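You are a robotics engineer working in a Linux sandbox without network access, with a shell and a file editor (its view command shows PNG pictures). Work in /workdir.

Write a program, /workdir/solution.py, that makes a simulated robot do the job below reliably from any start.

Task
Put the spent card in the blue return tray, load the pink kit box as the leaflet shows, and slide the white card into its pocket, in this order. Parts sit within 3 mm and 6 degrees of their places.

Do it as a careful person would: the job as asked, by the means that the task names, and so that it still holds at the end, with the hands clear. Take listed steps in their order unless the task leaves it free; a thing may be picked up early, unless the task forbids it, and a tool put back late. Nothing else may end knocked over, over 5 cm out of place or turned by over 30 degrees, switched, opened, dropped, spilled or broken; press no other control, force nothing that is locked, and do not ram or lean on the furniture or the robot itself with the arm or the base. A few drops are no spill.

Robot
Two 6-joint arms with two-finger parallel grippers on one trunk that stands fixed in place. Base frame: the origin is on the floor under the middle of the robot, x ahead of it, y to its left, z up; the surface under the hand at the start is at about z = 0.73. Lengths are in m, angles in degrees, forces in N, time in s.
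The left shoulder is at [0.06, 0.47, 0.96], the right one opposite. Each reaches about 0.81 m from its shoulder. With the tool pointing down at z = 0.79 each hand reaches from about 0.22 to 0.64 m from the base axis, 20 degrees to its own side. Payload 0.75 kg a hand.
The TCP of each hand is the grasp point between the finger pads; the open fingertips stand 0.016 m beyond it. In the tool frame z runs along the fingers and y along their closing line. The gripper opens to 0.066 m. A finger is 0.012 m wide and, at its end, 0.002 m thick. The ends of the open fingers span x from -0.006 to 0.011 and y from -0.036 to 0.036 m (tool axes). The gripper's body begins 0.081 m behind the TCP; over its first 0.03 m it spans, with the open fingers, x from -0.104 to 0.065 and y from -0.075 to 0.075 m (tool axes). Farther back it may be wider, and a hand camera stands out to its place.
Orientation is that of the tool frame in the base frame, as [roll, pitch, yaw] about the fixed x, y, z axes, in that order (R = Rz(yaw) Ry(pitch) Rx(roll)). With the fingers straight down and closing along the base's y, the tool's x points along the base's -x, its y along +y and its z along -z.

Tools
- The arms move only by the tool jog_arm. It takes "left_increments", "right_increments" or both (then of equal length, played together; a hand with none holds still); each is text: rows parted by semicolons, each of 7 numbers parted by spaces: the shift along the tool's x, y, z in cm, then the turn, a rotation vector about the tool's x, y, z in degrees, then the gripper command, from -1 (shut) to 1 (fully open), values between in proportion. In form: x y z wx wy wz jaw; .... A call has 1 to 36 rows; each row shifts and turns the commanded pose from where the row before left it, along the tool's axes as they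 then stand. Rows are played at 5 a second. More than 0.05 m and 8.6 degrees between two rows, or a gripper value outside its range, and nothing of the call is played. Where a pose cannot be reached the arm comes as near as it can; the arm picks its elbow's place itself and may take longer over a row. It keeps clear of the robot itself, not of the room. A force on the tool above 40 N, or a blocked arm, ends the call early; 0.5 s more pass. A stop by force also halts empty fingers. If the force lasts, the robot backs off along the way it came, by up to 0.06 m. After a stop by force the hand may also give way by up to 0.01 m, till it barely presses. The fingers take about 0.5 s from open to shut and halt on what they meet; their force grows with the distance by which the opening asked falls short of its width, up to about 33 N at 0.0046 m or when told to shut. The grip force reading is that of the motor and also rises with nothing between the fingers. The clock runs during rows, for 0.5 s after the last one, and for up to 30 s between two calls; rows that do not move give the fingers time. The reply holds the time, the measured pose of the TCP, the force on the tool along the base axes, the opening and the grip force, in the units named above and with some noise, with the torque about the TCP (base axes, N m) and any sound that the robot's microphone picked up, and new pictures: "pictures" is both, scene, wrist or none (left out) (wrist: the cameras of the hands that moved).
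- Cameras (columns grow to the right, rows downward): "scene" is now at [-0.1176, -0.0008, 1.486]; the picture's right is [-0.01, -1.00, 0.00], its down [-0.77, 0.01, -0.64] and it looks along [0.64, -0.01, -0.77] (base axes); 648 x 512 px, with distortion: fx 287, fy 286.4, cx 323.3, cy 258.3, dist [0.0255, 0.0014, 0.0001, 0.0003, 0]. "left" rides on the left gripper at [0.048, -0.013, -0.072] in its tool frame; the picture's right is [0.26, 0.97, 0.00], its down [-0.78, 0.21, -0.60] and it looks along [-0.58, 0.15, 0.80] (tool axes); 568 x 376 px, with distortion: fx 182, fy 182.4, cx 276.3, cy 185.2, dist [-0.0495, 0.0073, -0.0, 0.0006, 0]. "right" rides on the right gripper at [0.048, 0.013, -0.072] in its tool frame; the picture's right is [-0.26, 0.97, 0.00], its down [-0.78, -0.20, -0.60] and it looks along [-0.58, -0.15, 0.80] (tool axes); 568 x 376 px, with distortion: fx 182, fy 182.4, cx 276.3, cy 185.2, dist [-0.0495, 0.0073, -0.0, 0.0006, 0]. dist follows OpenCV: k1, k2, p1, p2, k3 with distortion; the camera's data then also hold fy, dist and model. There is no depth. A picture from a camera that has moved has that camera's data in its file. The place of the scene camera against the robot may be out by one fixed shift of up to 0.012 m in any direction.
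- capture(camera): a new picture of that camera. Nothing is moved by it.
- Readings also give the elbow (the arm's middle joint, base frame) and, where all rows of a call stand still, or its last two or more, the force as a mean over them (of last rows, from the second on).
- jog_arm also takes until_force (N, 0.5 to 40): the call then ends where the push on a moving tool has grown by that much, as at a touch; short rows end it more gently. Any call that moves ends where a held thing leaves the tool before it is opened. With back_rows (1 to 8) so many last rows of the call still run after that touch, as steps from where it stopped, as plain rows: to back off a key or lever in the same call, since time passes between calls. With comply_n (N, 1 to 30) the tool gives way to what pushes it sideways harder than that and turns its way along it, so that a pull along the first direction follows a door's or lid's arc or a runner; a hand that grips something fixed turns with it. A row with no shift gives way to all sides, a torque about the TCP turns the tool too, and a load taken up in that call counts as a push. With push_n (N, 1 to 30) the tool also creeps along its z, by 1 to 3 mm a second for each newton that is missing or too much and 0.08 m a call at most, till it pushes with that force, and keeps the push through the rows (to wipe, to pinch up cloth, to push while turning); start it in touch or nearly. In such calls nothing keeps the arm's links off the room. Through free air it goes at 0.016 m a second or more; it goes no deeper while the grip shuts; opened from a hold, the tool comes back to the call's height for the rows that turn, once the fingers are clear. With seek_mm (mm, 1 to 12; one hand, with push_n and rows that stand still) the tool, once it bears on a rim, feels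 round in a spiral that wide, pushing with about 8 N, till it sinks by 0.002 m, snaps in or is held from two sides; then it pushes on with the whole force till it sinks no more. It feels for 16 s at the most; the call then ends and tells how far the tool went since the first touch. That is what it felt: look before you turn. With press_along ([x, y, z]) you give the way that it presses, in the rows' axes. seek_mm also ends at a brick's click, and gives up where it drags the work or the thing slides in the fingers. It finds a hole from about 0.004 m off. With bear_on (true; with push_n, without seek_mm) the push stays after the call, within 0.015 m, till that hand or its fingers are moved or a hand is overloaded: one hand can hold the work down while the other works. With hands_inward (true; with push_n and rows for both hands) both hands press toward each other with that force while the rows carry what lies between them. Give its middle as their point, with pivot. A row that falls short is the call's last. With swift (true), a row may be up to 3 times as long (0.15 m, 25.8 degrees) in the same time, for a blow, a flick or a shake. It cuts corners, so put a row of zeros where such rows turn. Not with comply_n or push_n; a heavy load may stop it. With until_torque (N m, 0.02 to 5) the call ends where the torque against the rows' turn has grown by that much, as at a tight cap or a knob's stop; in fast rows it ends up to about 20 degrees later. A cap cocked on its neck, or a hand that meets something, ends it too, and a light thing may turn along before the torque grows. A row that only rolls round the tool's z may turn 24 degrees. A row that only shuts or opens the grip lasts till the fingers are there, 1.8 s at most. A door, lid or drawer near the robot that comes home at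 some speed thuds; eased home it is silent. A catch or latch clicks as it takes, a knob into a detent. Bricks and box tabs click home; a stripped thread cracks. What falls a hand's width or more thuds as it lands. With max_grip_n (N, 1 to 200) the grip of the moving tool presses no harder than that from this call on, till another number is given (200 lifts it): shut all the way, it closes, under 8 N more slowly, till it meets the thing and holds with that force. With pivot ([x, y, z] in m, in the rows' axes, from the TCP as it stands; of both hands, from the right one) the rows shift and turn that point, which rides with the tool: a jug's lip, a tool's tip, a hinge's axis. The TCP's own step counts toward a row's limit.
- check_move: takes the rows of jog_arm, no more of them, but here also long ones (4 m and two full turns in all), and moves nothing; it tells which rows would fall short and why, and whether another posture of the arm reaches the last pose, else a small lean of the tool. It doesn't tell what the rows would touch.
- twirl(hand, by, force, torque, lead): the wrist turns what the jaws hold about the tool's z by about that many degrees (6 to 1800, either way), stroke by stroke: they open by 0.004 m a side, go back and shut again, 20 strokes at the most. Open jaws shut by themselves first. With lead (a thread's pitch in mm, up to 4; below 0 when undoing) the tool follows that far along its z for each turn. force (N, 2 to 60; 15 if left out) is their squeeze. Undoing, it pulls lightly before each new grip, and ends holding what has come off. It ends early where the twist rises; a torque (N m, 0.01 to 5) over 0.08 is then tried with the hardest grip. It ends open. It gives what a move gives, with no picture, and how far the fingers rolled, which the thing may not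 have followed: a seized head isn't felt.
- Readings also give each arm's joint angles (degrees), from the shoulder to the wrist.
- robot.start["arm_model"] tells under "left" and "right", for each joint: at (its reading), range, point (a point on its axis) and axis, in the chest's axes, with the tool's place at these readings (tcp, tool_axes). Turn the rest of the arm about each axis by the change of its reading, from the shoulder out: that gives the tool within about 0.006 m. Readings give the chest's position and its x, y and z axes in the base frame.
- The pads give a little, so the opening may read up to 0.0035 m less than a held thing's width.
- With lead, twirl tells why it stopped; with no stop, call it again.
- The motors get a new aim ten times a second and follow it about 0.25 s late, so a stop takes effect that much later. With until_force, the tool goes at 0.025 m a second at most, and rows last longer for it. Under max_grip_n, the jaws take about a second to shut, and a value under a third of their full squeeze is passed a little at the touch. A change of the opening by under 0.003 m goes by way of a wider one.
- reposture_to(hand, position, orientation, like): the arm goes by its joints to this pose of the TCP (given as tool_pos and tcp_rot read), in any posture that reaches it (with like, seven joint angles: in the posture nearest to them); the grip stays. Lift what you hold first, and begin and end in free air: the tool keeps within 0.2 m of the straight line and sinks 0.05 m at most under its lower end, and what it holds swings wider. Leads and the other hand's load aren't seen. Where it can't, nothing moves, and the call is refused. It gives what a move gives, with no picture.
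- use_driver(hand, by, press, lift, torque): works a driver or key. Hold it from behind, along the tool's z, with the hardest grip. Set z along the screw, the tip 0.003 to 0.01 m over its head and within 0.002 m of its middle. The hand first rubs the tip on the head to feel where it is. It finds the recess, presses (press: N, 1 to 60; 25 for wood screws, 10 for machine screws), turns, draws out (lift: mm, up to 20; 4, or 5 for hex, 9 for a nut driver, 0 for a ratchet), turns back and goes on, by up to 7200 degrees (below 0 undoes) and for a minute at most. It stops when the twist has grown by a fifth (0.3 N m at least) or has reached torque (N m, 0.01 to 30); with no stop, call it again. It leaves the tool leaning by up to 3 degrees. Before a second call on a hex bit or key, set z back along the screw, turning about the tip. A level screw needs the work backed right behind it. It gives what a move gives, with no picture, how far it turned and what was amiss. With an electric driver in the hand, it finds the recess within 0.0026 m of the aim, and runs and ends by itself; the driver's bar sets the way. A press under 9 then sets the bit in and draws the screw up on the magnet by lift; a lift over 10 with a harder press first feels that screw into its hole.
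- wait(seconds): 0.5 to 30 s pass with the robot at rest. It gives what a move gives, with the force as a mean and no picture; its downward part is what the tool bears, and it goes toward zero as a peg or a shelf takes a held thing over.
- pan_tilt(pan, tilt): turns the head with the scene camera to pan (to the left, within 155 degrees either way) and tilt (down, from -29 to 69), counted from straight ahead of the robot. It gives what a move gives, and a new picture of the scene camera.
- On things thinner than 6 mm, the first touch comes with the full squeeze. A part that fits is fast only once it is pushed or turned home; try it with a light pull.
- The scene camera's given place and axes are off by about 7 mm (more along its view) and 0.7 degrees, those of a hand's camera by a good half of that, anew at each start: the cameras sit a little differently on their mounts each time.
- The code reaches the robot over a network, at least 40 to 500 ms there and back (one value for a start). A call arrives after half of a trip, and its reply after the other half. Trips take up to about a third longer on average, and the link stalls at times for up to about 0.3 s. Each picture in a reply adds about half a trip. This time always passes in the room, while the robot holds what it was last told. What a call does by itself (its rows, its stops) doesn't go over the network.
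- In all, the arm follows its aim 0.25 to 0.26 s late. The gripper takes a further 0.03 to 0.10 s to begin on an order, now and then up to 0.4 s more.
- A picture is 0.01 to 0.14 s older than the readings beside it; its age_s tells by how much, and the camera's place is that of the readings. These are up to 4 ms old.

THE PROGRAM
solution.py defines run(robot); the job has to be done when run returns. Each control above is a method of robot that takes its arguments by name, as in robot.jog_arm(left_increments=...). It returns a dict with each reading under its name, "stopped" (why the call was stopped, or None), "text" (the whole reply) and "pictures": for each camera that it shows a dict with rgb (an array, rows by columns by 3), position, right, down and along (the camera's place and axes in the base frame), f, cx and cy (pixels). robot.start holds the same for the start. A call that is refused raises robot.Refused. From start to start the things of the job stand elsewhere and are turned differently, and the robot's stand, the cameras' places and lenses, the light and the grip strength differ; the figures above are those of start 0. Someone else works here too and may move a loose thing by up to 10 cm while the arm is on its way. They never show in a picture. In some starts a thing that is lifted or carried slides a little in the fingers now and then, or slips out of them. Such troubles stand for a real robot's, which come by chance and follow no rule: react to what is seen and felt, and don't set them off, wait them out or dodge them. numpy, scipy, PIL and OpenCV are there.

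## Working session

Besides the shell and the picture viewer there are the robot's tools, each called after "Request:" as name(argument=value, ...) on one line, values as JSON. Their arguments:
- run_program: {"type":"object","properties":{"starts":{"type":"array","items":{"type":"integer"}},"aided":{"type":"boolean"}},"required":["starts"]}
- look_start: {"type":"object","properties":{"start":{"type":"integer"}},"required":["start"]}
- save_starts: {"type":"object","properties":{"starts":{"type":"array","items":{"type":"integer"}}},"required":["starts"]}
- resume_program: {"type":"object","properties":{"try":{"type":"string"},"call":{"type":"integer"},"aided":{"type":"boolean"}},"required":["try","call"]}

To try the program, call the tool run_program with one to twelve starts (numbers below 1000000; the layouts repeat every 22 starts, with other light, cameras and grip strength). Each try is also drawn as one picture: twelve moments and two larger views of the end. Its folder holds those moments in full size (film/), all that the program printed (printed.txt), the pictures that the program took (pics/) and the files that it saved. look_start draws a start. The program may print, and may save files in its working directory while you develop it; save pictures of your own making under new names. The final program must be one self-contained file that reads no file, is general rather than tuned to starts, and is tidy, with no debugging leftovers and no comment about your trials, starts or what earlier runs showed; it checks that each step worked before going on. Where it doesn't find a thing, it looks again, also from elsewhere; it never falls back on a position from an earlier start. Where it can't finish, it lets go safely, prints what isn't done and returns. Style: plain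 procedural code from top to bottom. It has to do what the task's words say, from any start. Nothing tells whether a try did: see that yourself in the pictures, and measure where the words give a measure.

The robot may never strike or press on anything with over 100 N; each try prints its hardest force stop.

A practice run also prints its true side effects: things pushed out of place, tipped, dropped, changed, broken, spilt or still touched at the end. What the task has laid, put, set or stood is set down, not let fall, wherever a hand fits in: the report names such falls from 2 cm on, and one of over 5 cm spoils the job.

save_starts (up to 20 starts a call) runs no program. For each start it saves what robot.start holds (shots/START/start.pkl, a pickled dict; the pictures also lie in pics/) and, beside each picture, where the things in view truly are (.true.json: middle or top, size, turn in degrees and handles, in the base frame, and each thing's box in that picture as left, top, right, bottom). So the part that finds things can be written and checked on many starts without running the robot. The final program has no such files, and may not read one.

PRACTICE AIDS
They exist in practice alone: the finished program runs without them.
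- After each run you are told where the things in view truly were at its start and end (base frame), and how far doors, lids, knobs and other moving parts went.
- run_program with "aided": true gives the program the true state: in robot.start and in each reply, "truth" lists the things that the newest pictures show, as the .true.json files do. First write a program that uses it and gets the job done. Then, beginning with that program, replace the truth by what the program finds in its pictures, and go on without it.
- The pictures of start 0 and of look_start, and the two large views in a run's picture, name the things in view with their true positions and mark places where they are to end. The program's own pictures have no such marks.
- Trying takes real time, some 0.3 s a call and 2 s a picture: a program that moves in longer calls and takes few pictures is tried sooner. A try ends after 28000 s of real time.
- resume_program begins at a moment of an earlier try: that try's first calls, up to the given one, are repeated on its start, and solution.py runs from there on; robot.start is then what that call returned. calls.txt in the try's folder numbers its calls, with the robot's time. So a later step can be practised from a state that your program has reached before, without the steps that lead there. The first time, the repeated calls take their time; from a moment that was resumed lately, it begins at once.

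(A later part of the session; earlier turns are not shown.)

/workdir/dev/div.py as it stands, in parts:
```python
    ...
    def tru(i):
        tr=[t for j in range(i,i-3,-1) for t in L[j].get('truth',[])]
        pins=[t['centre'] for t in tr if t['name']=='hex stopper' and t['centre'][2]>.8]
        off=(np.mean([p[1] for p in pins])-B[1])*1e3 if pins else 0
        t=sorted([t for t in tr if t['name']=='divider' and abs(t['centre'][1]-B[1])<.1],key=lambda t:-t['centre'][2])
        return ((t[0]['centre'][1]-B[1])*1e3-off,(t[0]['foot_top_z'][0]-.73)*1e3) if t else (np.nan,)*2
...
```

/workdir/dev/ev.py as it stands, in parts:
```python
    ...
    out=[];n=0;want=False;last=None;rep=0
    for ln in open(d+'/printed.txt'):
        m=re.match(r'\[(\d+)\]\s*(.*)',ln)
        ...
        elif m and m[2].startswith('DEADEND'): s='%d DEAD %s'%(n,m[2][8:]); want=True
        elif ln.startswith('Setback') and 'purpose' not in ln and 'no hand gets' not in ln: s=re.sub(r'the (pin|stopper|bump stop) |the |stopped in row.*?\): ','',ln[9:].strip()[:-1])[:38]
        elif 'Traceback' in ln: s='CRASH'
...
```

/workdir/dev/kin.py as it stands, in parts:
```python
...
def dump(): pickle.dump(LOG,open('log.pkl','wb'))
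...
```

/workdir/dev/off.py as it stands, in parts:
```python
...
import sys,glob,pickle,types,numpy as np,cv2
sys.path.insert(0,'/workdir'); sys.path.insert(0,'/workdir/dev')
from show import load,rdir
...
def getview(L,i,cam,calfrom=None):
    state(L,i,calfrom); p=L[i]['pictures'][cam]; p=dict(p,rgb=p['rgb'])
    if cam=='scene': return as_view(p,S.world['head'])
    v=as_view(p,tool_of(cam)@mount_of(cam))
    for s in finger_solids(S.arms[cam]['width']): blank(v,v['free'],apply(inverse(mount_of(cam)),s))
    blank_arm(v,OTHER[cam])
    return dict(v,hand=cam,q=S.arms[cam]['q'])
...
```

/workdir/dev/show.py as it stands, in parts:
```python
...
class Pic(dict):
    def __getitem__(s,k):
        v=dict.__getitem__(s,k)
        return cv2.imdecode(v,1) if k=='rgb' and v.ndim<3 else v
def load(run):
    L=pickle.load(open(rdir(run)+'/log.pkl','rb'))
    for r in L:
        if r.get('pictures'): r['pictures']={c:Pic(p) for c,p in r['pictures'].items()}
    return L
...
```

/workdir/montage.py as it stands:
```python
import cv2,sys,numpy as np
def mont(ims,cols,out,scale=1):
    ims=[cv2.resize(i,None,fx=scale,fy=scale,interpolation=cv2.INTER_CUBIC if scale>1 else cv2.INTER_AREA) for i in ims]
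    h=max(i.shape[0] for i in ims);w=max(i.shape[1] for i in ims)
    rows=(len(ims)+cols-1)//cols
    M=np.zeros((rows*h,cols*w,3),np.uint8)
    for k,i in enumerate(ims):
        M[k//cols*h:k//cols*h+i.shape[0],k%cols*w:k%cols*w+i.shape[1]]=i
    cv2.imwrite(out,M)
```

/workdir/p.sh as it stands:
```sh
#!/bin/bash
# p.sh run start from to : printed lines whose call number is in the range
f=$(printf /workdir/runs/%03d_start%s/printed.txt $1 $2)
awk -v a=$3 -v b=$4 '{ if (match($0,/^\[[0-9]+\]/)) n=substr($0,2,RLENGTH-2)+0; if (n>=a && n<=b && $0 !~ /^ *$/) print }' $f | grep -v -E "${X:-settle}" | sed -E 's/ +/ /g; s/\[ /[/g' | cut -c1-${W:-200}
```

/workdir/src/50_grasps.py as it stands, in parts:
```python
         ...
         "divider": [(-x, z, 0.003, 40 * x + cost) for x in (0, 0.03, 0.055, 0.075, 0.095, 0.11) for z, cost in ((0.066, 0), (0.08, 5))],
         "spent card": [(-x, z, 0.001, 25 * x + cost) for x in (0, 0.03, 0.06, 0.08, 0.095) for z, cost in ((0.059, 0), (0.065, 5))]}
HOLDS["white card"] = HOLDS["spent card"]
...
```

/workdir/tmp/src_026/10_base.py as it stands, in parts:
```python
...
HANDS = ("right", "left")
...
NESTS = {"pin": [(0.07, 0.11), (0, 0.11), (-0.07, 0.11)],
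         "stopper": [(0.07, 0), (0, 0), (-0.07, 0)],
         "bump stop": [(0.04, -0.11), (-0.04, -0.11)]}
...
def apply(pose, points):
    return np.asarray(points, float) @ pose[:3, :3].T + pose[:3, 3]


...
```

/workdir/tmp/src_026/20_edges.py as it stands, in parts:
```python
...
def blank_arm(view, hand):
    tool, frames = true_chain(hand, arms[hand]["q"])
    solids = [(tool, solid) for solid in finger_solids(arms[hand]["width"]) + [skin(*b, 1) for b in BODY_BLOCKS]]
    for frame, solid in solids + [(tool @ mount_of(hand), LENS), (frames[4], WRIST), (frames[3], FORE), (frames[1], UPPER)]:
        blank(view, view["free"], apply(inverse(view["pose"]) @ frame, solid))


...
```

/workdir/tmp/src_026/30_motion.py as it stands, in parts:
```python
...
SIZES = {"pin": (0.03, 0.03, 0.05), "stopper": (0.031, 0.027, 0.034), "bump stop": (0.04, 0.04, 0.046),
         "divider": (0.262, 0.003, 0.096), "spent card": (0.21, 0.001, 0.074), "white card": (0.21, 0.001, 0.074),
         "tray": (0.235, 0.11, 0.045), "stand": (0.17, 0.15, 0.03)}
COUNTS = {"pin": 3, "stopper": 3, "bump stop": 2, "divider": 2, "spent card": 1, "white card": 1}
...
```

```bash
cd /workdir; X="settle|steer|part\?|stage" W=170 ./p.sh 27 0 114 171 | head -60; python3 - <<'E'
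import sys; sys.path.insert(0,'dev')
from off import *
L=load('27.0') if False else None
E
sed -n 1,25p dev/show.py
```

```text
[115] truth [([-154, -317, 4], 167.0, 0), ([-159, -538, 0], -26.0, 0), ([58, 38, 98], 174.0, 96)]
Setback: dropped on purpose.
[115] SETBACK 246.5
[115] truth [([-154, -317, 4], 167.0, 0), ([-159, -538, 0], -26.0, 0), ([58, 38, 98], 174.0, 96)]
[124] fallen? pin 0.60 (109.0 179.5 121.3 | yaw 56.3 lean 96.6) 0.36 35 (110.5 186.8 121.5 | yaw 47.3 lean 95.8)
[124] fallen? pin 0.47 (130.5 193.0 121.3 | yaw -93.7 lean 96.6) 0.00 0 (130.5 193.0 121.3 | yaw -93.7 lean 96.6)
[124] fallen? pin 0.47 (92.5 174.3 121.3 | yaw 71.3 lean 96.6) 0.31 46 (94.9 188.1 126.1 | yaw 76.4 lean 102.4)
[124] fallen? pin 0.45 (128.0 164.5 121.3 | yaw -108.7 lean 96.6) 0.14 143 (128.1 151.9 122.1 | yaw -113.1 lean 95.6)
[124] fallen? pin 0.43 (106.5 226.8 121.3 | yaw 11.3 lean 96.6) 0.00 61 (105.2 202.9 122.2 | yaw 22.3 lean 103.3)
[124] fallen? pin 0.42 (-37.4 233.4 17.7 | yaw 26.3 lean 96.6) 0.00 0 (-37.4 233.4 17.7 | yaw 26.3 lean 96.6)
[124] fallen? pin 0.38 (-25.9 235.9 17.7 | yaw 41.3 lean 96.6) 0.00 0 (-25.9 235.9 17.7 | yaw 41.3 lean 96.6)
[124] fallen? pin 0.37 (144.0 226.8 121.3 | yaw 11.3 lean 96.6) -0.05 2 (141.4 204.0 118.6 | yaw 22.0 lean 102.7)
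[124] fallen? pin 0.36 (-73.5 161.9 105.6 | yaw 0.0 lean 0.0) 0.11 212 (-104.2 166.1 107.9 | yaw -0.0 lean 0.0)
[124] fallen? pin 0.36 (124.1 184.4 121.3 | yaw -123.7 lean 96.6) 0.00 0 (129.5 186.2 120.5 | yaw -119.6 lean 90.2)
[124] fallen? pin 0.35 (-72.1 223.4 121.3 | yaw -3.7 lean 96.6) 0.16 108 (-84.1 213.3 123.1 | yaw 23.8 lean 104.3)
[124] fallen? pin 0.35 (-41.0 161.9 105.6 | yaw 0.0 lean 0.0) 0.01 344 (-40.8 165.7 108.3 | yaw -0.0 lean 0.0)
[124] fallen? pin 0.34 (-13.5 239.3 17.7 | yaw 11.3 lean 96.6) 0.00 0 (-13.5 239.3 17.7 | yaw 11.3 lean 96.6)
[124] fallen? pin 0.32 (81.5 4.4 155.6 | yaw 0.0 lean 180.0) 0.09 238 (81.4 11.7 157.9 | yaw 0.1 lean 175.5)
[124] fallen? pin 0.32 (-11.0 161.9 105.6 | yaw 0.0 lean 0.0) 0.38 191 (-17.4 178.6 103.3 | yaw -0.0 lean 0.0)
[124] fallen? pin 0.32 (-15.0 114.3 121.3 | yaw 71.3 lean 96.6) 0.30 326 (-11.2 115.6 117.6 | yaw 77.1 lean 99.3)
[133] fallen? pin 0.36 (-14.6 110.7 121.3 | yaw 101.3 lean 96.6) 0.38 265 (-13.5 110.2 118.9 | yaw 104.5 lean 98.4)
[133] fallen? pin 0.33 (-13.7 112.1 121.3 | yaw 86.3 lean 96.6) 0.35 259 (-12.1 112.3 116.4 | yaw 88.8 lean 95.7)
[166] fallen? pin 0.67 (-47.8 306.3 17.7 | yaw 131.3 lean 96.6) 0.27 74 (-48.6 311.9 17.8 | yaw 137.9 lean 101.7)
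[166] fallen? pin 0.65 (-37.2 223.7 17.7 | yaw -48.7 lean 96.6) 0.13 84 (-36.6 228.7 16.2 | yaw -46.2 lean 95.8)
[166] fallen? pin 0.65 (-34.8 230.2 17.7 | yaw -63.7 lean 96.6) -0.06 91 (-33.8 229.1 18.4 | yaw -64.2 lean 98.2)
[166] fallen? pin 0.63 (-18.7 323.9 17.7 | yaw -168.7 lean 96.6) 0.00 0 (-18.7 323.9 17.7 | yaw -168.7 lean 96.6)
[166] fallen? pin 0.62 (-3.6 378.8 17.7 | yaw 101.3 lean 96.6) 0.35 45 (-6.8 382.7 22.6 | yaw 112.6 lean 106.2)
[166] fallen? pin 0.60 (-25.2 324.8 17.7 | yaw 176.3 lean 96.6) 0.45 16 (-29.3 321.8 16.1 | yaw -179.0 lean 98.8)
[166] fallen? pin 0.58 (-18.7 376.1 17.7 | yaw 11.3 lean 96.6) 0.34 41 (-17.8 377.1 17.8 | yaw 6.7 lean 95.1)
[166] fallen? pin 0.58 (-39.7 306.3 17.7 | yaw -108.7 lean 96.6) 0.26 115 (-35.7 310.4 17.2 | yaw -102.9 lean 95.7)
[166] fallen? pin 0.57 (-144.8 325.2 17.7 | yaw -63.7 lean 96.6) 0.17 471 (-142.5 315.9 26.0 | yaw -58.8 lean 109.5)
[166] fallen? pin 0.57 (-152.3 367.7 17.7 | yaw -63.7 lean 96.6) 0.29 99 (-149.1 364.1 22.3 | yaw -58.1 lean 102.3)
[166] fallen? pin 0.56 (-174.8 327.3 17.7 | yaw -153.7 lean 96.6) 0.40 188 (-176.0 328.3 19.0 | yaw -153.7 lean 100.3)
[166] fallen? pin 0.54 (-12.3 380.2 17.7 | yaw -3.7 lean 96.6) 0.00 0 (-13.3 384.5 7.6 | yaw -14.3 lean 87.5)
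[166] fallen? pin 0.52 (-117.3 474.8 17.7 | yaw -93.7 lean 96.6) 0.00 0 (-117.3 474.8 17.7 | yaw -93.7 lean 96.6)
[166] fallen? pin 0.52 (-17.2 306.3 17.7 | yaw -108.7 lean 96.6) 0.22 97 (-5.0 309.7 8.8 | yaw -114.7 lean 88.1)
[166] fallen? pin 0.52 (-138.7 293.9 17.7 | yaw -168.7 lean 96.6) 0.45 220 (-142.5 304.2 18.3 | yaw 166.2 lean 85.0)
[166] fallen? pin 0.51 (-18.7 368.9 17.7 | yaw -168.7 lean 96.6) 0.45 16 (-25.9 369.6 18.5 | yaw -170.7 lean 98.7)
[171] fallen? pin 0.39 (-127.5 312.7 17.7 | yaw -168.7 lean 96.6) 0.00 0 (-128.9 318.9 13.9 | yaw -167.8 lean 98.7)
[171] fallen? pin 0.38 (-152.5 312.7 17.7 | yaw -168.7 lean 96.6) 0.51 44 (-151.4 315.0 19.0 | yaw -164.3 lean 98.8)
[171] fallen? pin 0.37 (-116.1 313.5 17.7 | yaw -153.7 lean 96.6) 0.61 40 (-116.5 316.6 18.4 | yaw -147.8 lean 99.2)
[171] fallen? pin 0.35 (-128.9 313.5 17.7 | yaw 176.3 lean 96.6) 0.55 16 (-123.0 318.2 16.8 | yaw -170.7 lean 100.7)
[171] fallen? pin 0.35 (-120.0 297.7 17.7 | yaw -168.7 lean 96.6) 0.42 94 (-114.4 299.2 12.4 | yaw -170.9 lean 92.8)
[171] truth [([-154, -317, 4], 167.0, 0), ([-159, -538, 0], -26.0, 0), ([58, 38, 98], 174.0, 96)]
[171] PLAN pin (-155.2 -540.8 3.0 | yaw -0.0 lean 0.0) -19.7 right take [-0. 0. 27.] (-154.5 -537.2 37.7 | yaw 80.0 lean 134.0) -> rest (0.0 55.0 105.6 | yaw 0.0 lean 0.0
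import sys,pickle,cv2,glob,numpy as np
sys.path.insert(0,'/workdir')
from montage import mont
def rdir(run):
    a=str(run).split('.')
    return sorted(glob.glob(f'/workdir/runs/{int(a[0]):03d}_*'+(f'start{a[1]}' if len(a)>1 else '')))[0]
class Pic(dict):
    def __getitem__(s,k):
        v=dict.__getitem__(s,k)
        return cv2.imdecode(v,1) if k=='rgb' and v.ndim<3 else v
def load(run):
    L=pickle.load(open(rdir(run)+'/log.pkl','rb'))
    for r in L:
        if r.get('pictures'): r['pictures']={c:Pic(p) for c,p in r['pictures'].items()}
    return L
if __name__=='__main__':
    L=load(sys.argv[1]); cols=int(sys.argv[2]); sc=float(sys.argv[3]); ims=[]
    for a in sys.argv[4:]:
        i=int(a.rstrip('lrs')); c={'l':'left','r':'right','s':'scene'}.get(a[-1]) or list(L[i]['pictures'])[0]
        im=L[i]['pictures'][c]['rgb'][:,:,::-1].copy()
        cv2.putText(im,a,(3,15),0,0.5,(0,0,255),1); ims.append(im)
    mont(ims,cols,'/workdir/tmp/a.png',sc)
```

```bash
cd /workdir; export OPENBLAS_NUM_THREADS=1; python3 - <<'E'
import sys; sys.path.insert(0,'dev')
from show import load
L=load('27.0')
print([(i,list(r['pictures'])) for i,r in enumerate(L) if 113<i<135 and r.get('pictures')])
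E
python3 dev/show.py 27.0 3 0.9 117 119 121 123 124 2>&1 | tail -1
```

```text
[(115, ['scene']), (117, ['scene']), (119, ['left']), (121, ['left']), (124, ['right']), (127, ['left']), (129, ['left']), (131, ['left']), (133, ['left'])]
IndexError: list index out of range
```

```bash
cd /workdir; export OPENBLAS_NUM_THREADS=1; python3 dev/show.py 27.0 2 1.2 117 119 121 124
```

```text
(no output)
```

View /workdir/tmp/a.png

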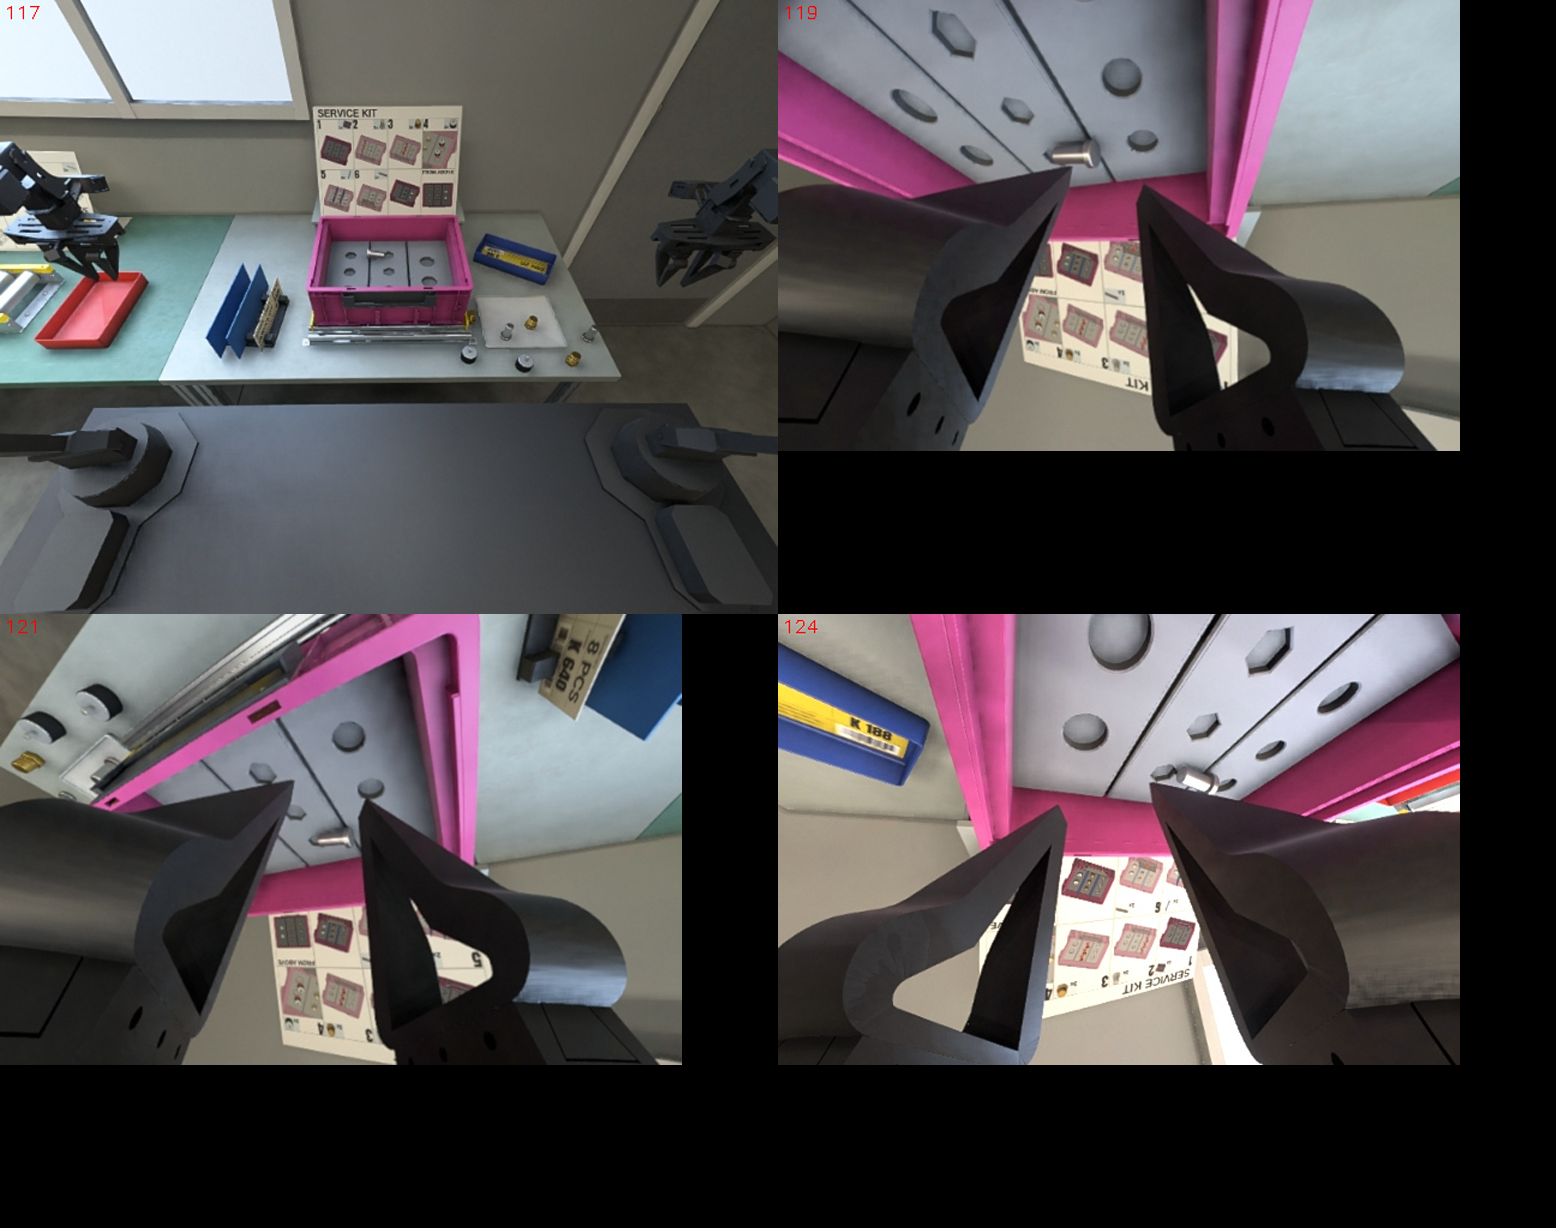

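```bash
cd /workdir; export OPENBLAS_NUM_THREADS=1; cat src/20_edges.py | sed -n 1,140p; python3 - <<'E'
import sys; sys.path.insert(0,'dev')
from show import load
L=load('27.0')
print([t for t in L[119]['truth'] if t['name']=='flanged pin'])
print(L[119]['tag'], L[127]['tag'], L[119].keys())
E
```

```text
# ---------------------------------------------------------------- fitting edge models to pictures

# An edge sample is a row: point, direction, outward normal, kind.
PINK, SLOT, NEST, DARK, BLUE, YELLOW, ANY = range(7)


def segment(a, b, outward, kind, count=None):
    a, b = np.array(a, float), np.array(b, float)
    count = count or max(2, round(np.linalg.norm(b - a) / 0.005))
    share = (np.arange(count)[:, None] + 0.5) / count
    return np.hstack([a + share * (b - a), np.tile([*unit(b - a), *outward, kind], (count, 1))])


def ring(radius, z, kind, count=28, hexagon=False):
    """A circle, or a hexagon with its corners on the x axis and its flats at that radius."""
    angle = (np.arange(count) + 0.5) * 2 * np.pi / count
    face = (np.floor(angle / (60 * DEG)) + 0.5) * 60 * DEG if hexagon else angle
    reach, zero = radius / np.cos(angle - face), np.zeros(count)
    return np.column_stack([reach * np.cos(angle), reach * np.sin(angle), zero + z, -np.sin(face), np.cos(face),
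                            zero, np.cos(face), np.sin(face), zero, zero + kind])


def project(view, points):
    """Pixels of points given in the camera's frame."""
    depth = np.maximum(points[..., 2], 1e-3)
    x, y = points[..., 0] / depth, points[..., 1] / depth
    k1, k2, p1, p2, k3 = view["dist"]
    r = np.minimum(x * x + y * y, 9)
    s = 1 + r * (k1 + r * (k2 + r * k3))
    return np.stack([view["cx"] + view["f"] * (x * s + 2 * p1 * x * y + p2 * (r + 2 * x * x)),
                     view["cy"] + view["fy"] * (y * s + p1 * (r + 2 * y * y) + 2 * p2 * x * y)], -1)


def pixels(view, points):
    return project(view, apply(inverse(view["pose"]), points))


def on_level(view, uv, z):
    """Where the rays through these pixels meet the level z."""
    matrix = np.array([[view["f"], 0, view["cx"]], [0, view["fy"], view["cy"]], [0, 0, 1]])
    flat = cv2.undistortPoints(np.array(uv, float).reshape(-1, 1, 2), matrix, np.array(view["dist"], float))
    rays = np.column_stack([flat.reshape(-1, 2), np.ones(len(flat))]) @ view["pose"][:3, :3].T
    eye = view["pose"][:3, 3]
    return eye + rays * ((z - eye[2]) / np.minimum(rays[:, 2], -1e-3))[:, None]


def look_up(image, uv):
    uv = uv.astype(np.float32)
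    return cv2.remap(image, uv[..., 0], uv[..., 1], cv2.INTER_LINEAR)


def blank(view, mask, points):
    """Blank the outline of a convex solid, given in the camera's frame, in a mask."""
    points = points[points[:, 2] > 0.004]
    if len(points) > 2:
        hull = cv2.convexHull(np.clip(project(view, points), -5000, 5000).round().astype(np.int32))
        cv2.fillConvexPoly(mask, hull, 0)
        cv2.polylines(mask, [hull], True, 0, 2)


def edge_strength(kind, colours, line_width):
    """How well each place along the search lines looks like an edge of that kind."""
    red, green, blue = colours.transpose(2, 0, 1)
    light = colours.mean(2) + 12
    tint = np.ptp(colours, axis=2) / light

    def inside(a, n=5):
        return np.roll(a, n, 1)

    def outside(a, n=6):
        return np.roll(a, -n, 1)

    def slope(a):
        return gaussian_filter1d(a, 1.6, axis=1, order=1)

    if kind == PINK:
        pink = np.minimum(red - green, 2 * (blue - green) + (red - green) / 4) / light
        plain = (outside(pink) < 0.15) & (outside(tint) < 0.45) & (outside(light) > 37)
        return -slope(red - green) / inside(light) * (inside(pink) > 0.3) * plain / 0.04
    if kind == SLOT:
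        half = np.clip(np.round(line_width), 1, 14).astype(int)[:, None]
        at, row, last = np.arange(light.shape[1]), np.arange(len(light))[:, None], light.shape[1] - 1
        total = np.cumsum(light, 1)
        a, b = np.clip(at - half, 1, last), np.clip(at + half, 0, last)
        middle = (total[row, b] - total[row, a - 1]) / (b - a + 1)
        a, b = np.clip(at - half - 3, 0, last), np.clip(at + half + 3, 0, last)
        banks = (light[row, a] + light[row, b]) / 2
        even = (np.abs(light[row, a] - light[row, b]) < 0.4 * banks) & (tint[row, a] < 0.45) & (tint[row, b] < 0.45)
        return (1 - middle / banks) * even / 0.18
    if kind == NEST:
        return slope(light) / outside(light, 4) * (outside(tint, 4) < 0.45) * (inside(tint, 4) < 0.55) / 0.012
    if kind == DARK:
        return slope(light) / (inside(light) + 8) * (inside(light, 9) < 125) / 0.05
    if kind == BLUE:
        return -slope(blue - red) / inside(light) * (inside(blue - red) > 0.4 * inside(light)) / 0.04
    if kind == YELLOW:
        return -slope(green - blue) / inside(light) * (inside(green - blue) > 0.25 * inside(light)) / 0.025
    return np.sqrt((slope(colours) ** 2).mean(2)) / (inside(light, 3) + outside(light, 3)) * 2 / 0.015


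def drawn(view, pose, edges):
    """The edge samples that fall in the picture, with their pixels, outward normals and pixels per metre across."""
    relative = inverse(view["pose"]) @ pose
    points = apply(relative, edges[:, :3])
    uv = project(view, points)
    along = project(view, apply(relative, edges[:, :3] + 1e-4 * edges[:, 3:6])) - uv
    out = project(view, apply(relative, edges[:, :3] + 1e-4 * edges[:, 6:9])) - uv
    normal = unit(along[:, ::-1] * [1, -1])
    scale = (normal * out).sum(1) * 1e4
    normal *= np.sign(scale)[:, None]
    seen = (points[:, 2] > 0.02) & (np.hypot(points[:, 0], points[:, 1]) < 2.3 * points[:, 2])
    if seen.any():
        seen &= look_up(view["free"], np.stack([uv - 2 * normal, uv + 2 * normal], 1)).min(1) > 0.99
    return edges[seen], uv[seen], normal[seen], np.abs(scale[seen])


def find_edges(view, pose, edges, reach):
    """Search across each visible edge sample. Gives those found, where, their normals, and how many were visible."""
    edges, uv, normal, scale = drawn(view, pose, edges)
    if not len(edges):
        return edges, uv, normal, 0
    steps = np.arange(-np.ceil(reach) - 8, np.ceil(reach) + 8.1, 0.5)
    lines = uv[:, None] + steps[:, None] * normal[:, None]
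    colours = sum(look_up(view["image"], lines + k * normal[:, None, ::-1] * [1, -1]) for k in (-1, 0, 1)) / 3
    free = look_up(view["free"], lines) > 0.99
    strength = np.zeros(free.shape)
    for kind in np.unique(edges[:, 9]):
        rows = edges[:, 9] == kind
        strength[rows] = edge_strength(kind, colours[rows], scale[rows] * 0.005)
    strength = np.maximum(strength, 0) * (free & np.roll(free, 3, 1) & np.roll(free, -3, 1))
    before, after = np.roll(strength, 1, 1), np.roll(strength, -1, 1)
    peaks = (strength > 1) & (strength >= before) & (strength >= after) & (np.abs(steps) <= reach)
    merit = peaks * np.sqrt(strength) * (1 - 0.5 * (steps / reach) ** 2)
    best, row = merit.argmax(1), np.arange(len(edges))
    a, b, c = before[row, best], strength[row, best], after[row, best]
    offset = steps[best] + 0.25 * (a - c) / np.minimum(a - 2 * b + c, -1e-6)
    found = merit[row, best] > 0
    return edges[found], (uv + offset[:, None] * normal)[found], normal[found], len(edges)


[{'name': 'flanged pin', 'centre': [0.416, -0.317, 0.759], 'size': [0.03, 0.03, 0.05], 'yaw': 167.0, 'tilt': 0, 'foot_top_z': [0.734, 0.784]}, {'name': 'flanged pin', 'centre': [0.411, -0.538, 0.755], 'size': [0.03, 0.03, 0.05], 'yaw': -26.0, 'tilt': 0, 'foot_top_z': [0.73, 0.78]}, {'name': 'flanged pin', 'centre': [0.628, 0.038, 0.848], 'size': [0.03, 0.03, 0.05], 'yaw': 174.0, 'tilt': 96, 'foot_top_z': [0.828, 0.869]}]
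hand_view<look<look_at<look_round<search_part<find_missing<advance<attempt<achieve hand_view<look<look_at<search_part<find_missing<advance<attempt<achieve<achieve dict_keys(['stopped', 'text', 'taken', 'truth', 'pictures', 'wall', 'call', 'args', 'state', 'tag', 'cal', 'base', 'head', 'things'])
```

```bash
cd /workdir; sed -n 140,383p src/20_edges.py
```

```text
def fit(views, model, guess, spread, reaches, start=None):
    """Fit a model's edges to pictures, from a guess with this spread (columns of shifts and turns in its own axes).

    model(eye, reach) gives the edges seen from a point of its own frame.
    Gives the pose, what the pictures tell of it (an information matrix), and the number and share of edges that fit.
    """
    pose, prior = guess if start is None else start, np.linalg.inv(spread @ spread.T)
    for reach in reaches:
        matches = [find_edges(v, pose, model(apply(inverse(pose), v["pose"][:3, 3]), reach), reach) for v in views]
        width = max(reach * 0.45, 1.0)
        for _ in range(3):
            misses, slopes = [], []
            for view, (edges, uv, normal, _) in zip(views, matches):
                relative = inverse(view["pose"]) @ pose
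                points = apply(relative, edges[:, :3])
                nudged = project(view, points + 1e-5 * np.vstack([np.zeros(3), relative[:3, :3].T])[:, None])
                across = ((nudged - uv) * normal).sum(2)
                slope = (across[1:] - across[0]).T * 1e5
                misses.append(across[0])
                slopes.append(np.hstack([slope, np.cross(edges[:, :3], slope)]))
            miss, slope = np.concatenate(misses), np.vstack(slopes)
            weight = 1 / (1 + (miss / width) ** 2) ** 2 / width ** 2
            info = slope.T @ (slope * weight[:, None])
            pull = slope.T @ (weight * miss) + prior @ untwist(inverse(guess) @ pose)
            pose = pose @ twist(-np.linalg.solve(info + prior, pull))
    good = int((np.abs(miss) < 0.9).sum())
    return dict(pose=pose, info=info, good=good, share=good / max(sum(m[3] for m in matches), 1))


def spread_of(mm, degrees, frame=np.eye(4)):
    """A spread along and about the axes of a frame, which is given in the model's own frame."""
    axes = frame[:3, :3]
    carried = np.block([[axes, np.cross(frame[:3, 3], axes.T).T], [np.zeros((3, 3)), axes]])
    return carried * np.r_[np.broadcast_to(mm, 3) * 1e-3, np.broadcast_to(degrees, 3) * DEG]


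def box_edges(eye, reach):
    """The edges of the rim and the insert that show from this point."""
    edges = []
    for s in (1, -1):
        if s * eye[0] < OUTER[0] - 0.005 and eye[2] > RIM:
            edges.append(segment((s * OUTER[0], -0.18, RIM), (s * OUTER[0], 0.18, RIM), (s, 0, 1), PINK))
        if s * eye[1] < OUTER[1] - 0.005 and eye[2] > RIM:
            edges.append(segment((-0.13, s * OUTER[1], RIM), (0.13, s * OUTER[1], RIM), (0, s, 1), PINK))
        if (s * eye[0] - RIM_INNER[0]) * np.sign(eye[2] - RIM) > 0.005:
            edges.append(segment((s * RIM_INNER[0], -0.17, RIM), (s * RIM_INNER[0], 0.17, RIM), (-s, 0, 1), PINK))
        if s * eye[0] < INNER[0] - 0.02:
            edges.append(segment((s * INNER[0], -0.165, FOAM), (s * INNER[0], 0.165, FOAM), (-s, 0, 0), PINK))
        if s * eye[1] < INNER[1] - 0.005:
            edges.append(segment((-0.125, s * INNER[1], FOAM), (0.125, s * INNER[1], FOAM), (0, -s, 0), PINK))
    edges += [segment((-0.125, y, FOAM), (0.125, y, FOAM), (0, 1, 0), SLOT) for y in SLOTS]
    if reach < 5:
        for kind, places in NESTS.items():
            rim = ring(NEST_RADIUS[kind], FOAM, NEST, 24, kind == "stopper")
            edges += [rim + np.r_[place, np.zeros(8)] for place in places]
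    edges = np.vstack(edges)
    rays = eye - edges[:, :3]
    at_rim = edges[:, :3] + rays * np.clip((RIM - edges[:, 2]) / np.maximum(rays[:, 2], 1e-6), 0, 1)[:, None]
    return edges[(edges[:, 2] > FOAM + 0.01) | (np.abs(at_rim[:, :2]) < np.array(RIM_INNER) - 0.003).all(1)]


def finger_solids(width):
    """Both fingers as convex solids in the tool's frame."""
    blade = [(8, 0, 15), (-1.5, 0, 15), (8, 2.2, 15), (-1.5, 2.2, 15), (18.2, 4, -35), (18.2, 23.2, -35),
             (-22.7, 5.3, -45), (-22.7, 23.2, -45)]
    heel = [(x, y, z) for y in (5, 23.5) for x, z in ((18.2, -35), (26, -43), (29, -50), (28, -56), (22, -62),
                                                     (20, -75), (-20, -75), (-27, -57), (-22.7, -45))]
    return [(np.array(solid) * 1e-3 + [0, width / 2, 0]) * [1, s, 1] for s in (1, -1) for solid in (blade, heel)]


def finger_edges(eye, reach):
    """The outline of the open fingers, in the tool's frame."""
    edges = []
    for s in (1, -1):
        a, b, c, o, p = (np.array([(8, -0.2, 15.1), (-1.4, -0.4, 15.3), (-22.7, 5.3, -45), (8, 2.2, 15),
                                   (18.2, 23.2, -35)]) * 1e-3 + [0, OPEN / 2, 0]) * [1, s, 1]
        edges += [segment(b, c, (-1, -s, 0), DARK, 30)[2:], segment(a, b, (0, -s, 1), DARK, 8)[1:-1],
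                  segment(o, p, (1, s, 0), DARK, 30)[1:27 if s * eye[1] < 0 else 18]]
    return np.vstack(edges)


# ---------------------------------------------------------------- looking and calibrating

CAL_SPREAD = np.r_[0.015, 0.015, 0.004, np.array([2, 1, 1, 3, 3, 4] + [0.5] * 12) * DEG, [0.004] * 3, [0.35 * DEG] * 3]


def as_view(picture, pose):
    image = picture["rgb"].astype(np.float32)
    free = np.zeros(image.shape[:2], np.float32)
    free[2:-2, 2:-2] = 1
    return dict(picture, image=image, free=free, pose=pose)


def calibrate(hand, play=0.07):
    """Find the arm's joint errors, its place and its camera's mount from its sights of box and fingers.

    play is how many degrees a joint may be off in any one sight. Gives the covariance of the result.
    """
    arm = arms[hand]
    for _ in range(4):
        normal = np.linalg.inv(arm["doubt"])
        pull = normal @ (arm["prior"] - arm["cal"])
        for sight in arm["sights"]:
            slope, info = np.zeros((6, 27)), sight["info"]
            if sight["q"] is None:
                camera = mount_of(hand)
                slope[:, 21:] = np.eye(6)
            else:
                tool, frames = true_chain(hand, sight["q"])
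                camera, joints = tool @ mount_of(hand), joint_twists(frames, np.zeros(3))
                slope[:3, :3] = np.eye(3)
                slope[:, 3:21] = np.hstack([joints, joints * np.sin(sight["q"]), joints * np.cos(sight["q"])])
                slope[:3, 21:24] = slope[3:, 24:] = tool[:3, :3]
                slope[:3, 24:] = np.cross(tool[:3, 3], tool[:3, :3].T).T
                info = info @ np.linalg.inv(np.eye(6) + joints @ joints.T * (play * DEG) ** 2 @ info)
            miss = untwist(sight["camera"] @ inverse(camera))
            if arm["settled"]:
                info = info / (1 + miss @ info @ miss / 60)
            normal += slope.T @ info @ slope
            pull += slope.T @ info @ miss
        arm["cal"] = arm["cal"] + np.linalg.solve(normal, pull)
    return np.linalg.inv(normal)


def carry_over(hand):
    """Sum up the sights so far. The box stands loose, so it may be nudged before the next one."""
    arm, nudge = arms[hand], np.zeros((27, 3))
    x, y, _ = apply(root_of(hand), arm["shoulder"])
    nudge[:4] = np.array([[1, 0, -y], [0, 1, x], [0, 0, 0], [0, 0, 1]]) * (0.001, 0.001, 0.15 * DEG)
    doubt = calibrate(hand) + nudge @ nudge.T
    arm.update(prior=arm["cal"], doubt=doubt, sights=[])


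def blank_arm(view, hand):
    tool, frames = true_chain(hand, arms[hand]["q"])
    solids = [(tool, solid) for solid in finger_solids(arms[hand]["width"]) + [skin(*b, 1) for b in BODY_BLOCKS]]
    for frame, solid in solids + [(tool @ mount_of(hand), LENS), (frames[4], WRIST), (frames[3], FORE), (frames[1], UPPER)]:
        blank(view, view["free"], apply(inverse(view["pose"]) @ frame, solid))


def hand_view(hand):
    """A picture from a hand's camera, with its fingers and the other arm blanked."""
    picture = note(world["robot"].capture(camera=hand))["pictures"][hand]
    view = as_view(picture, tool_of(hand) @ mount_of(hand))
    for solid in finger_solids(arms[hand]["width"]):
        blank(view, view["free"], apply(inverse(mount_of(hand)), solid))
    blank_arm(view, OTHER[hand])
    return dict(view, hand=hand, q=arms[hand]["q"])


def sight_fingers(hand, view):
    """Find where the camera sits on the hand from the outline of the open fingers."""
    own = as_view(view, mount_of(hand))
    starts = [np.zeros(3)] + [0.006 * s * axis for s in (1, -1) for axis in np.eye(3)]
    fits = [fit([own], finger_edges, shift(*s), spread_of(6, 0.3), (16, 11, 7, 4, 2.5, 2)) for s in starts]
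    best = max(fits, key=lambda f: f["good"])
    if best["share"] > 0.6:
        arms[hand]["sights"].append(dict(q=None, camera=inverse(best["pose"]) @ own["pose"], info=best["info"]))
        calibrate(hand)
    return best["share"] > 0.6


def uncovered(view):
    """The view with the things blanked that may cover a part of the box."""
    free = view["free"].copy()
    for thing in things:
        if thing["at"] == "hand" or at_box(thing):
            blank(view, free, apply(inverse(view["pose"]) @ pose_of(thing), corners(size_of(thing)) * 1.1))
    return dict(view, free=free)


def fit_box(view, rough):
    """Fit the box to a hand's picture; from several guesses if its place there is only roughly known."""
    view = uncovered(view)
    if not rough:
        return fit([view], box_edges, SAME, spread_of(20, 4), (8, 4, 2.5, 2))
    fits = []
    for x, y in ((0, 0), (0.03, 0), (-0.03, 0), (0, 0.03), (0, -0.03)):
        fits.append(fit([view], box_edges, shift(x, y, 0), spread_of(25, 3), (34, 26, 18, 11, 7, 4, 2.5, 2)))
        if fits[-1]["share"] > 0.72:
            break
    return max(fits, key=lambda f: f["good"])


def sight_box(hand, view, rough=False):
    """Refine the arm's calibration, and the view's pose, if the box shows in the view."""
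    found = fit_box(view, rough)
    usable = found["share"] > 0.5 and found["good"] > (150 if rough else 60)
    if usable:
        if arms[hand]["settled"]:
            carry_over(hand)
        arms[hand]["sights"].append(dict(q=view["q"], camera=inverse(found["pose"]) @ view["pose"], info=found["info"]))
        calibrate(hand, 0.02 if arms[hand]["settled"] else 0.07)
        #DBG before = view["pose"]
        view["pose"] = true_chain(hand, view["q"])[0] @ mount_of(hand)
        #DBG tip = apply(inverse(mount_of(hand)), PAD); seen = apply(arms[hand]["sights"][-1]["camera"], tip); world['res'] = (found["good"], round(found["share"], 2), (apply(before, tip) - seen) * 1e3, (apply(view["pose"], tip) - seen) * 1e3)
    #DBG else: world['res'] = ('nobox', found["good"], round(found["share"], 2))
    return usable


def look(camera):
    if camera == "scene":
        return head_view()
    view = hand_view(camera)
    sight_box(camera, view)
    return view


def find_box():
    """Find the box with the head's camera, which fixes the frame that all else is given in."""
    for pan, tilt in ((0, 50), (15, 45), (-15, 55)):
        picture = note(world["robot"].pan_tilt(pan=pan, tilt=tilt))["pictures"]["scene"]
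        view = as_view(picture, camera_pose(picture))
        red, green, blue = view["image"].transpose(2, 0, 1)
        pink = np.minimum(red - green, 2 * (blue - green) + (red - green) / 4) > 0.3 * (view["image"].mean(2) + 12)
        count, labels, stats, _ = cv2.connectedComponentsWithStats(cv2.erode(pink.astype(np.uint8), np.ones((2, 2))))
        if count < 2:
            continue
        rows, columns = np.nonzero(labels == 1 + stats[1:, cv2.CC_STAT_AREA].argmax())
        table = 0.73
        outline = on_level(view, np.column_stack([columns, rows]), table + RIM)
        guess = shift(np.percentile(outline[:, 0], 99.5) - OUTER[0], np.percentile(outline[:, 1], [0.5, 99.5]).mean(), table)
        fits = [fit([view], box_edges, guess @ shift(x, 0, 0) @ turn("z", yaw), spread_of(20, (1, 1, 6)), (9, 6, 4, 2.5, 2))
                for x in (0, -0.02) for yaw in (0, 8, -8)]
        found = max(fits, key=lambda f: f["good"])
        if found["share"] > 0.5:
            world["base"] = inverse(shift(*found["pose"][:2, 3], table) @ turn("z", yaw_of(found["pose"])))
            world["head"] = inverse(found["pose"]) @ view["pose"]
            return dict(view, pose=world["head"])
    raise Trouble("the kit box is not in sight")


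def head_view():
    """A picture from the head with the arms blanked. It shows if the box has been nudged."""
    view = as_view(note(world["robot"].capture(camera="scene"))["pictures"]["scene"], world["head"])
    for hand in HANDS:
        blank_arm(view, hand)
    found = fit([uncovered(view)], box_edges, SAME, spread_of((1, 1, 0.01), (0.01, 0.01, 0.15)), (3, 2))
    if found["share"] > 0.5:
        world["head"] = view["pose"] = inverse(found["pose"]) @ view["pose"]
    return view
```

```bash
cd /workdir; export OPENBLAS_NUM_THREADS=1; cat > dev/mkset.py <<'E'
"""collect the searches of aided runs: tmp/set_<run>.pkl with jpg pictures, poses and truth"""
import sys,os,glob,pickle; sys.path.insert(0,'/workdir/dev')
from off import *
N={'flanged pin':'pin','hex stopper':'stopper','bump stop':'bump stop'}
cases=[]
for d in sorted(glob.glob('/workdir/runs/0[2-9]*')):
    name=os.path.basename(d)
    if not os.path.exists(d+'/log.pkl') or 'fallen?' not in open(d+'/printed.txt').read(): continue
    L=load('%d.%s'%(int(name[:3]),name.split('start')[1]))
    T0=L[0].get('truth0') or L[0].get('truth')
    if not T0: continue
    B=np.array([t for t in T0 if t['name']=='spent card'][0]['centre'])*[1,1,0]+[.152,0,.73]
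    groups=[]; last=None
    for i,r in enumerate(L):
        if not r.get('pictures'): continue
        typ=None if 'search_part' not in r['tag'] else 'round' if 'look_round' in r['tag'] else 'close'
        if typ and (typ!=last or 'scene' in r['pictures'] or (typ=='close' and len(groups[-1][1])==2)): groups.append((typ,[]))
        if typ: groups[-1][1].append(i)
        last=typ
    for typ,idx in groups:
        th=L[idx[0]]['things']; tr={}
        for i in idx:
            for t in L[i]['truth']:
                if t['name'] in N and 'centre' in t:
                    c=np.array(t['centre'])-B
                    if not any(k['kind']==N[t['name']] and np.linalg.norm(apply(k['pose'],(0,0,SIZES[k['kind']][2]/2))-c)<.012 for k in th if k['at']!='hand'):
                        tr[(N[t['name']],)+tuple(np.round(c*50))]=dict(kind=N[t['name']],middle=c,tilt=t['tilt'],yaw=t['yaw'])
        want=[k for k in NESTS if sum(t['kind']==k for t in th)<COUNTS[k]]
        views=[]
        for i in idx:
            cam=list(L[i]['pictures'])[0]; v=getview(L,i,cam)
            if cam=='scene':
                for h in HANDS: blank_arm(v,h)
            v=dict(v,rgb=dict.__getitem__(L[i]['pictures'][cam],'rgb'),free=cv2.imencode('.png',v['free'].astype(np.uint8))[1],call=i); v.pop('image'); views.append(v)
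        st=next(L[j]['state'] for j in range(idx[0],0,-1) if L[j].get('state'))
        cases.append(dict(name='%s/%d'%(name.replace('_start','.')[1:],idx[0]),typ=typ,views=views,things=th,truth=list(tr.values()),want=want,state=st))
    print(name,len(groups),flush=True)
r=[c for c in cases if c['typ']=='round']; c=[c for c in cases if c['typ']=='close']
pickle.dump(r,open('/workdir/tmp/set_round.pkl','wb')); pickle.dump(c,open('/workdir/tmp/set_close.pkl','wb')); print(len(r),len(c))
E
time python3 dev/mkset.py; ls -la tmp/set_*
```

```text
021_start66 6
021_start68 2
021_start69 6
021_start76 2
023_start101 6
025_start111 2
025_start119 2
026_start128 2
026_start131 12
026_start134 2
027_start0 28
027_start1 31
027_start13 74
027_start16 25
027_start18 6
027_start19 31
027_start2 17
027_start21 19
027_start3 7
027_start7 33
142 171
-rw-r--r-- 1 agent agent 33289659 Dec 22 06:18 tmp/set_close.pkl
-rw-r--r-- 1 agent agent 81565140 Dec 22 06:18 tmp/set_round.pkl
real	1m56.005s
user	1m53.095s
sys	0m0.656s
```

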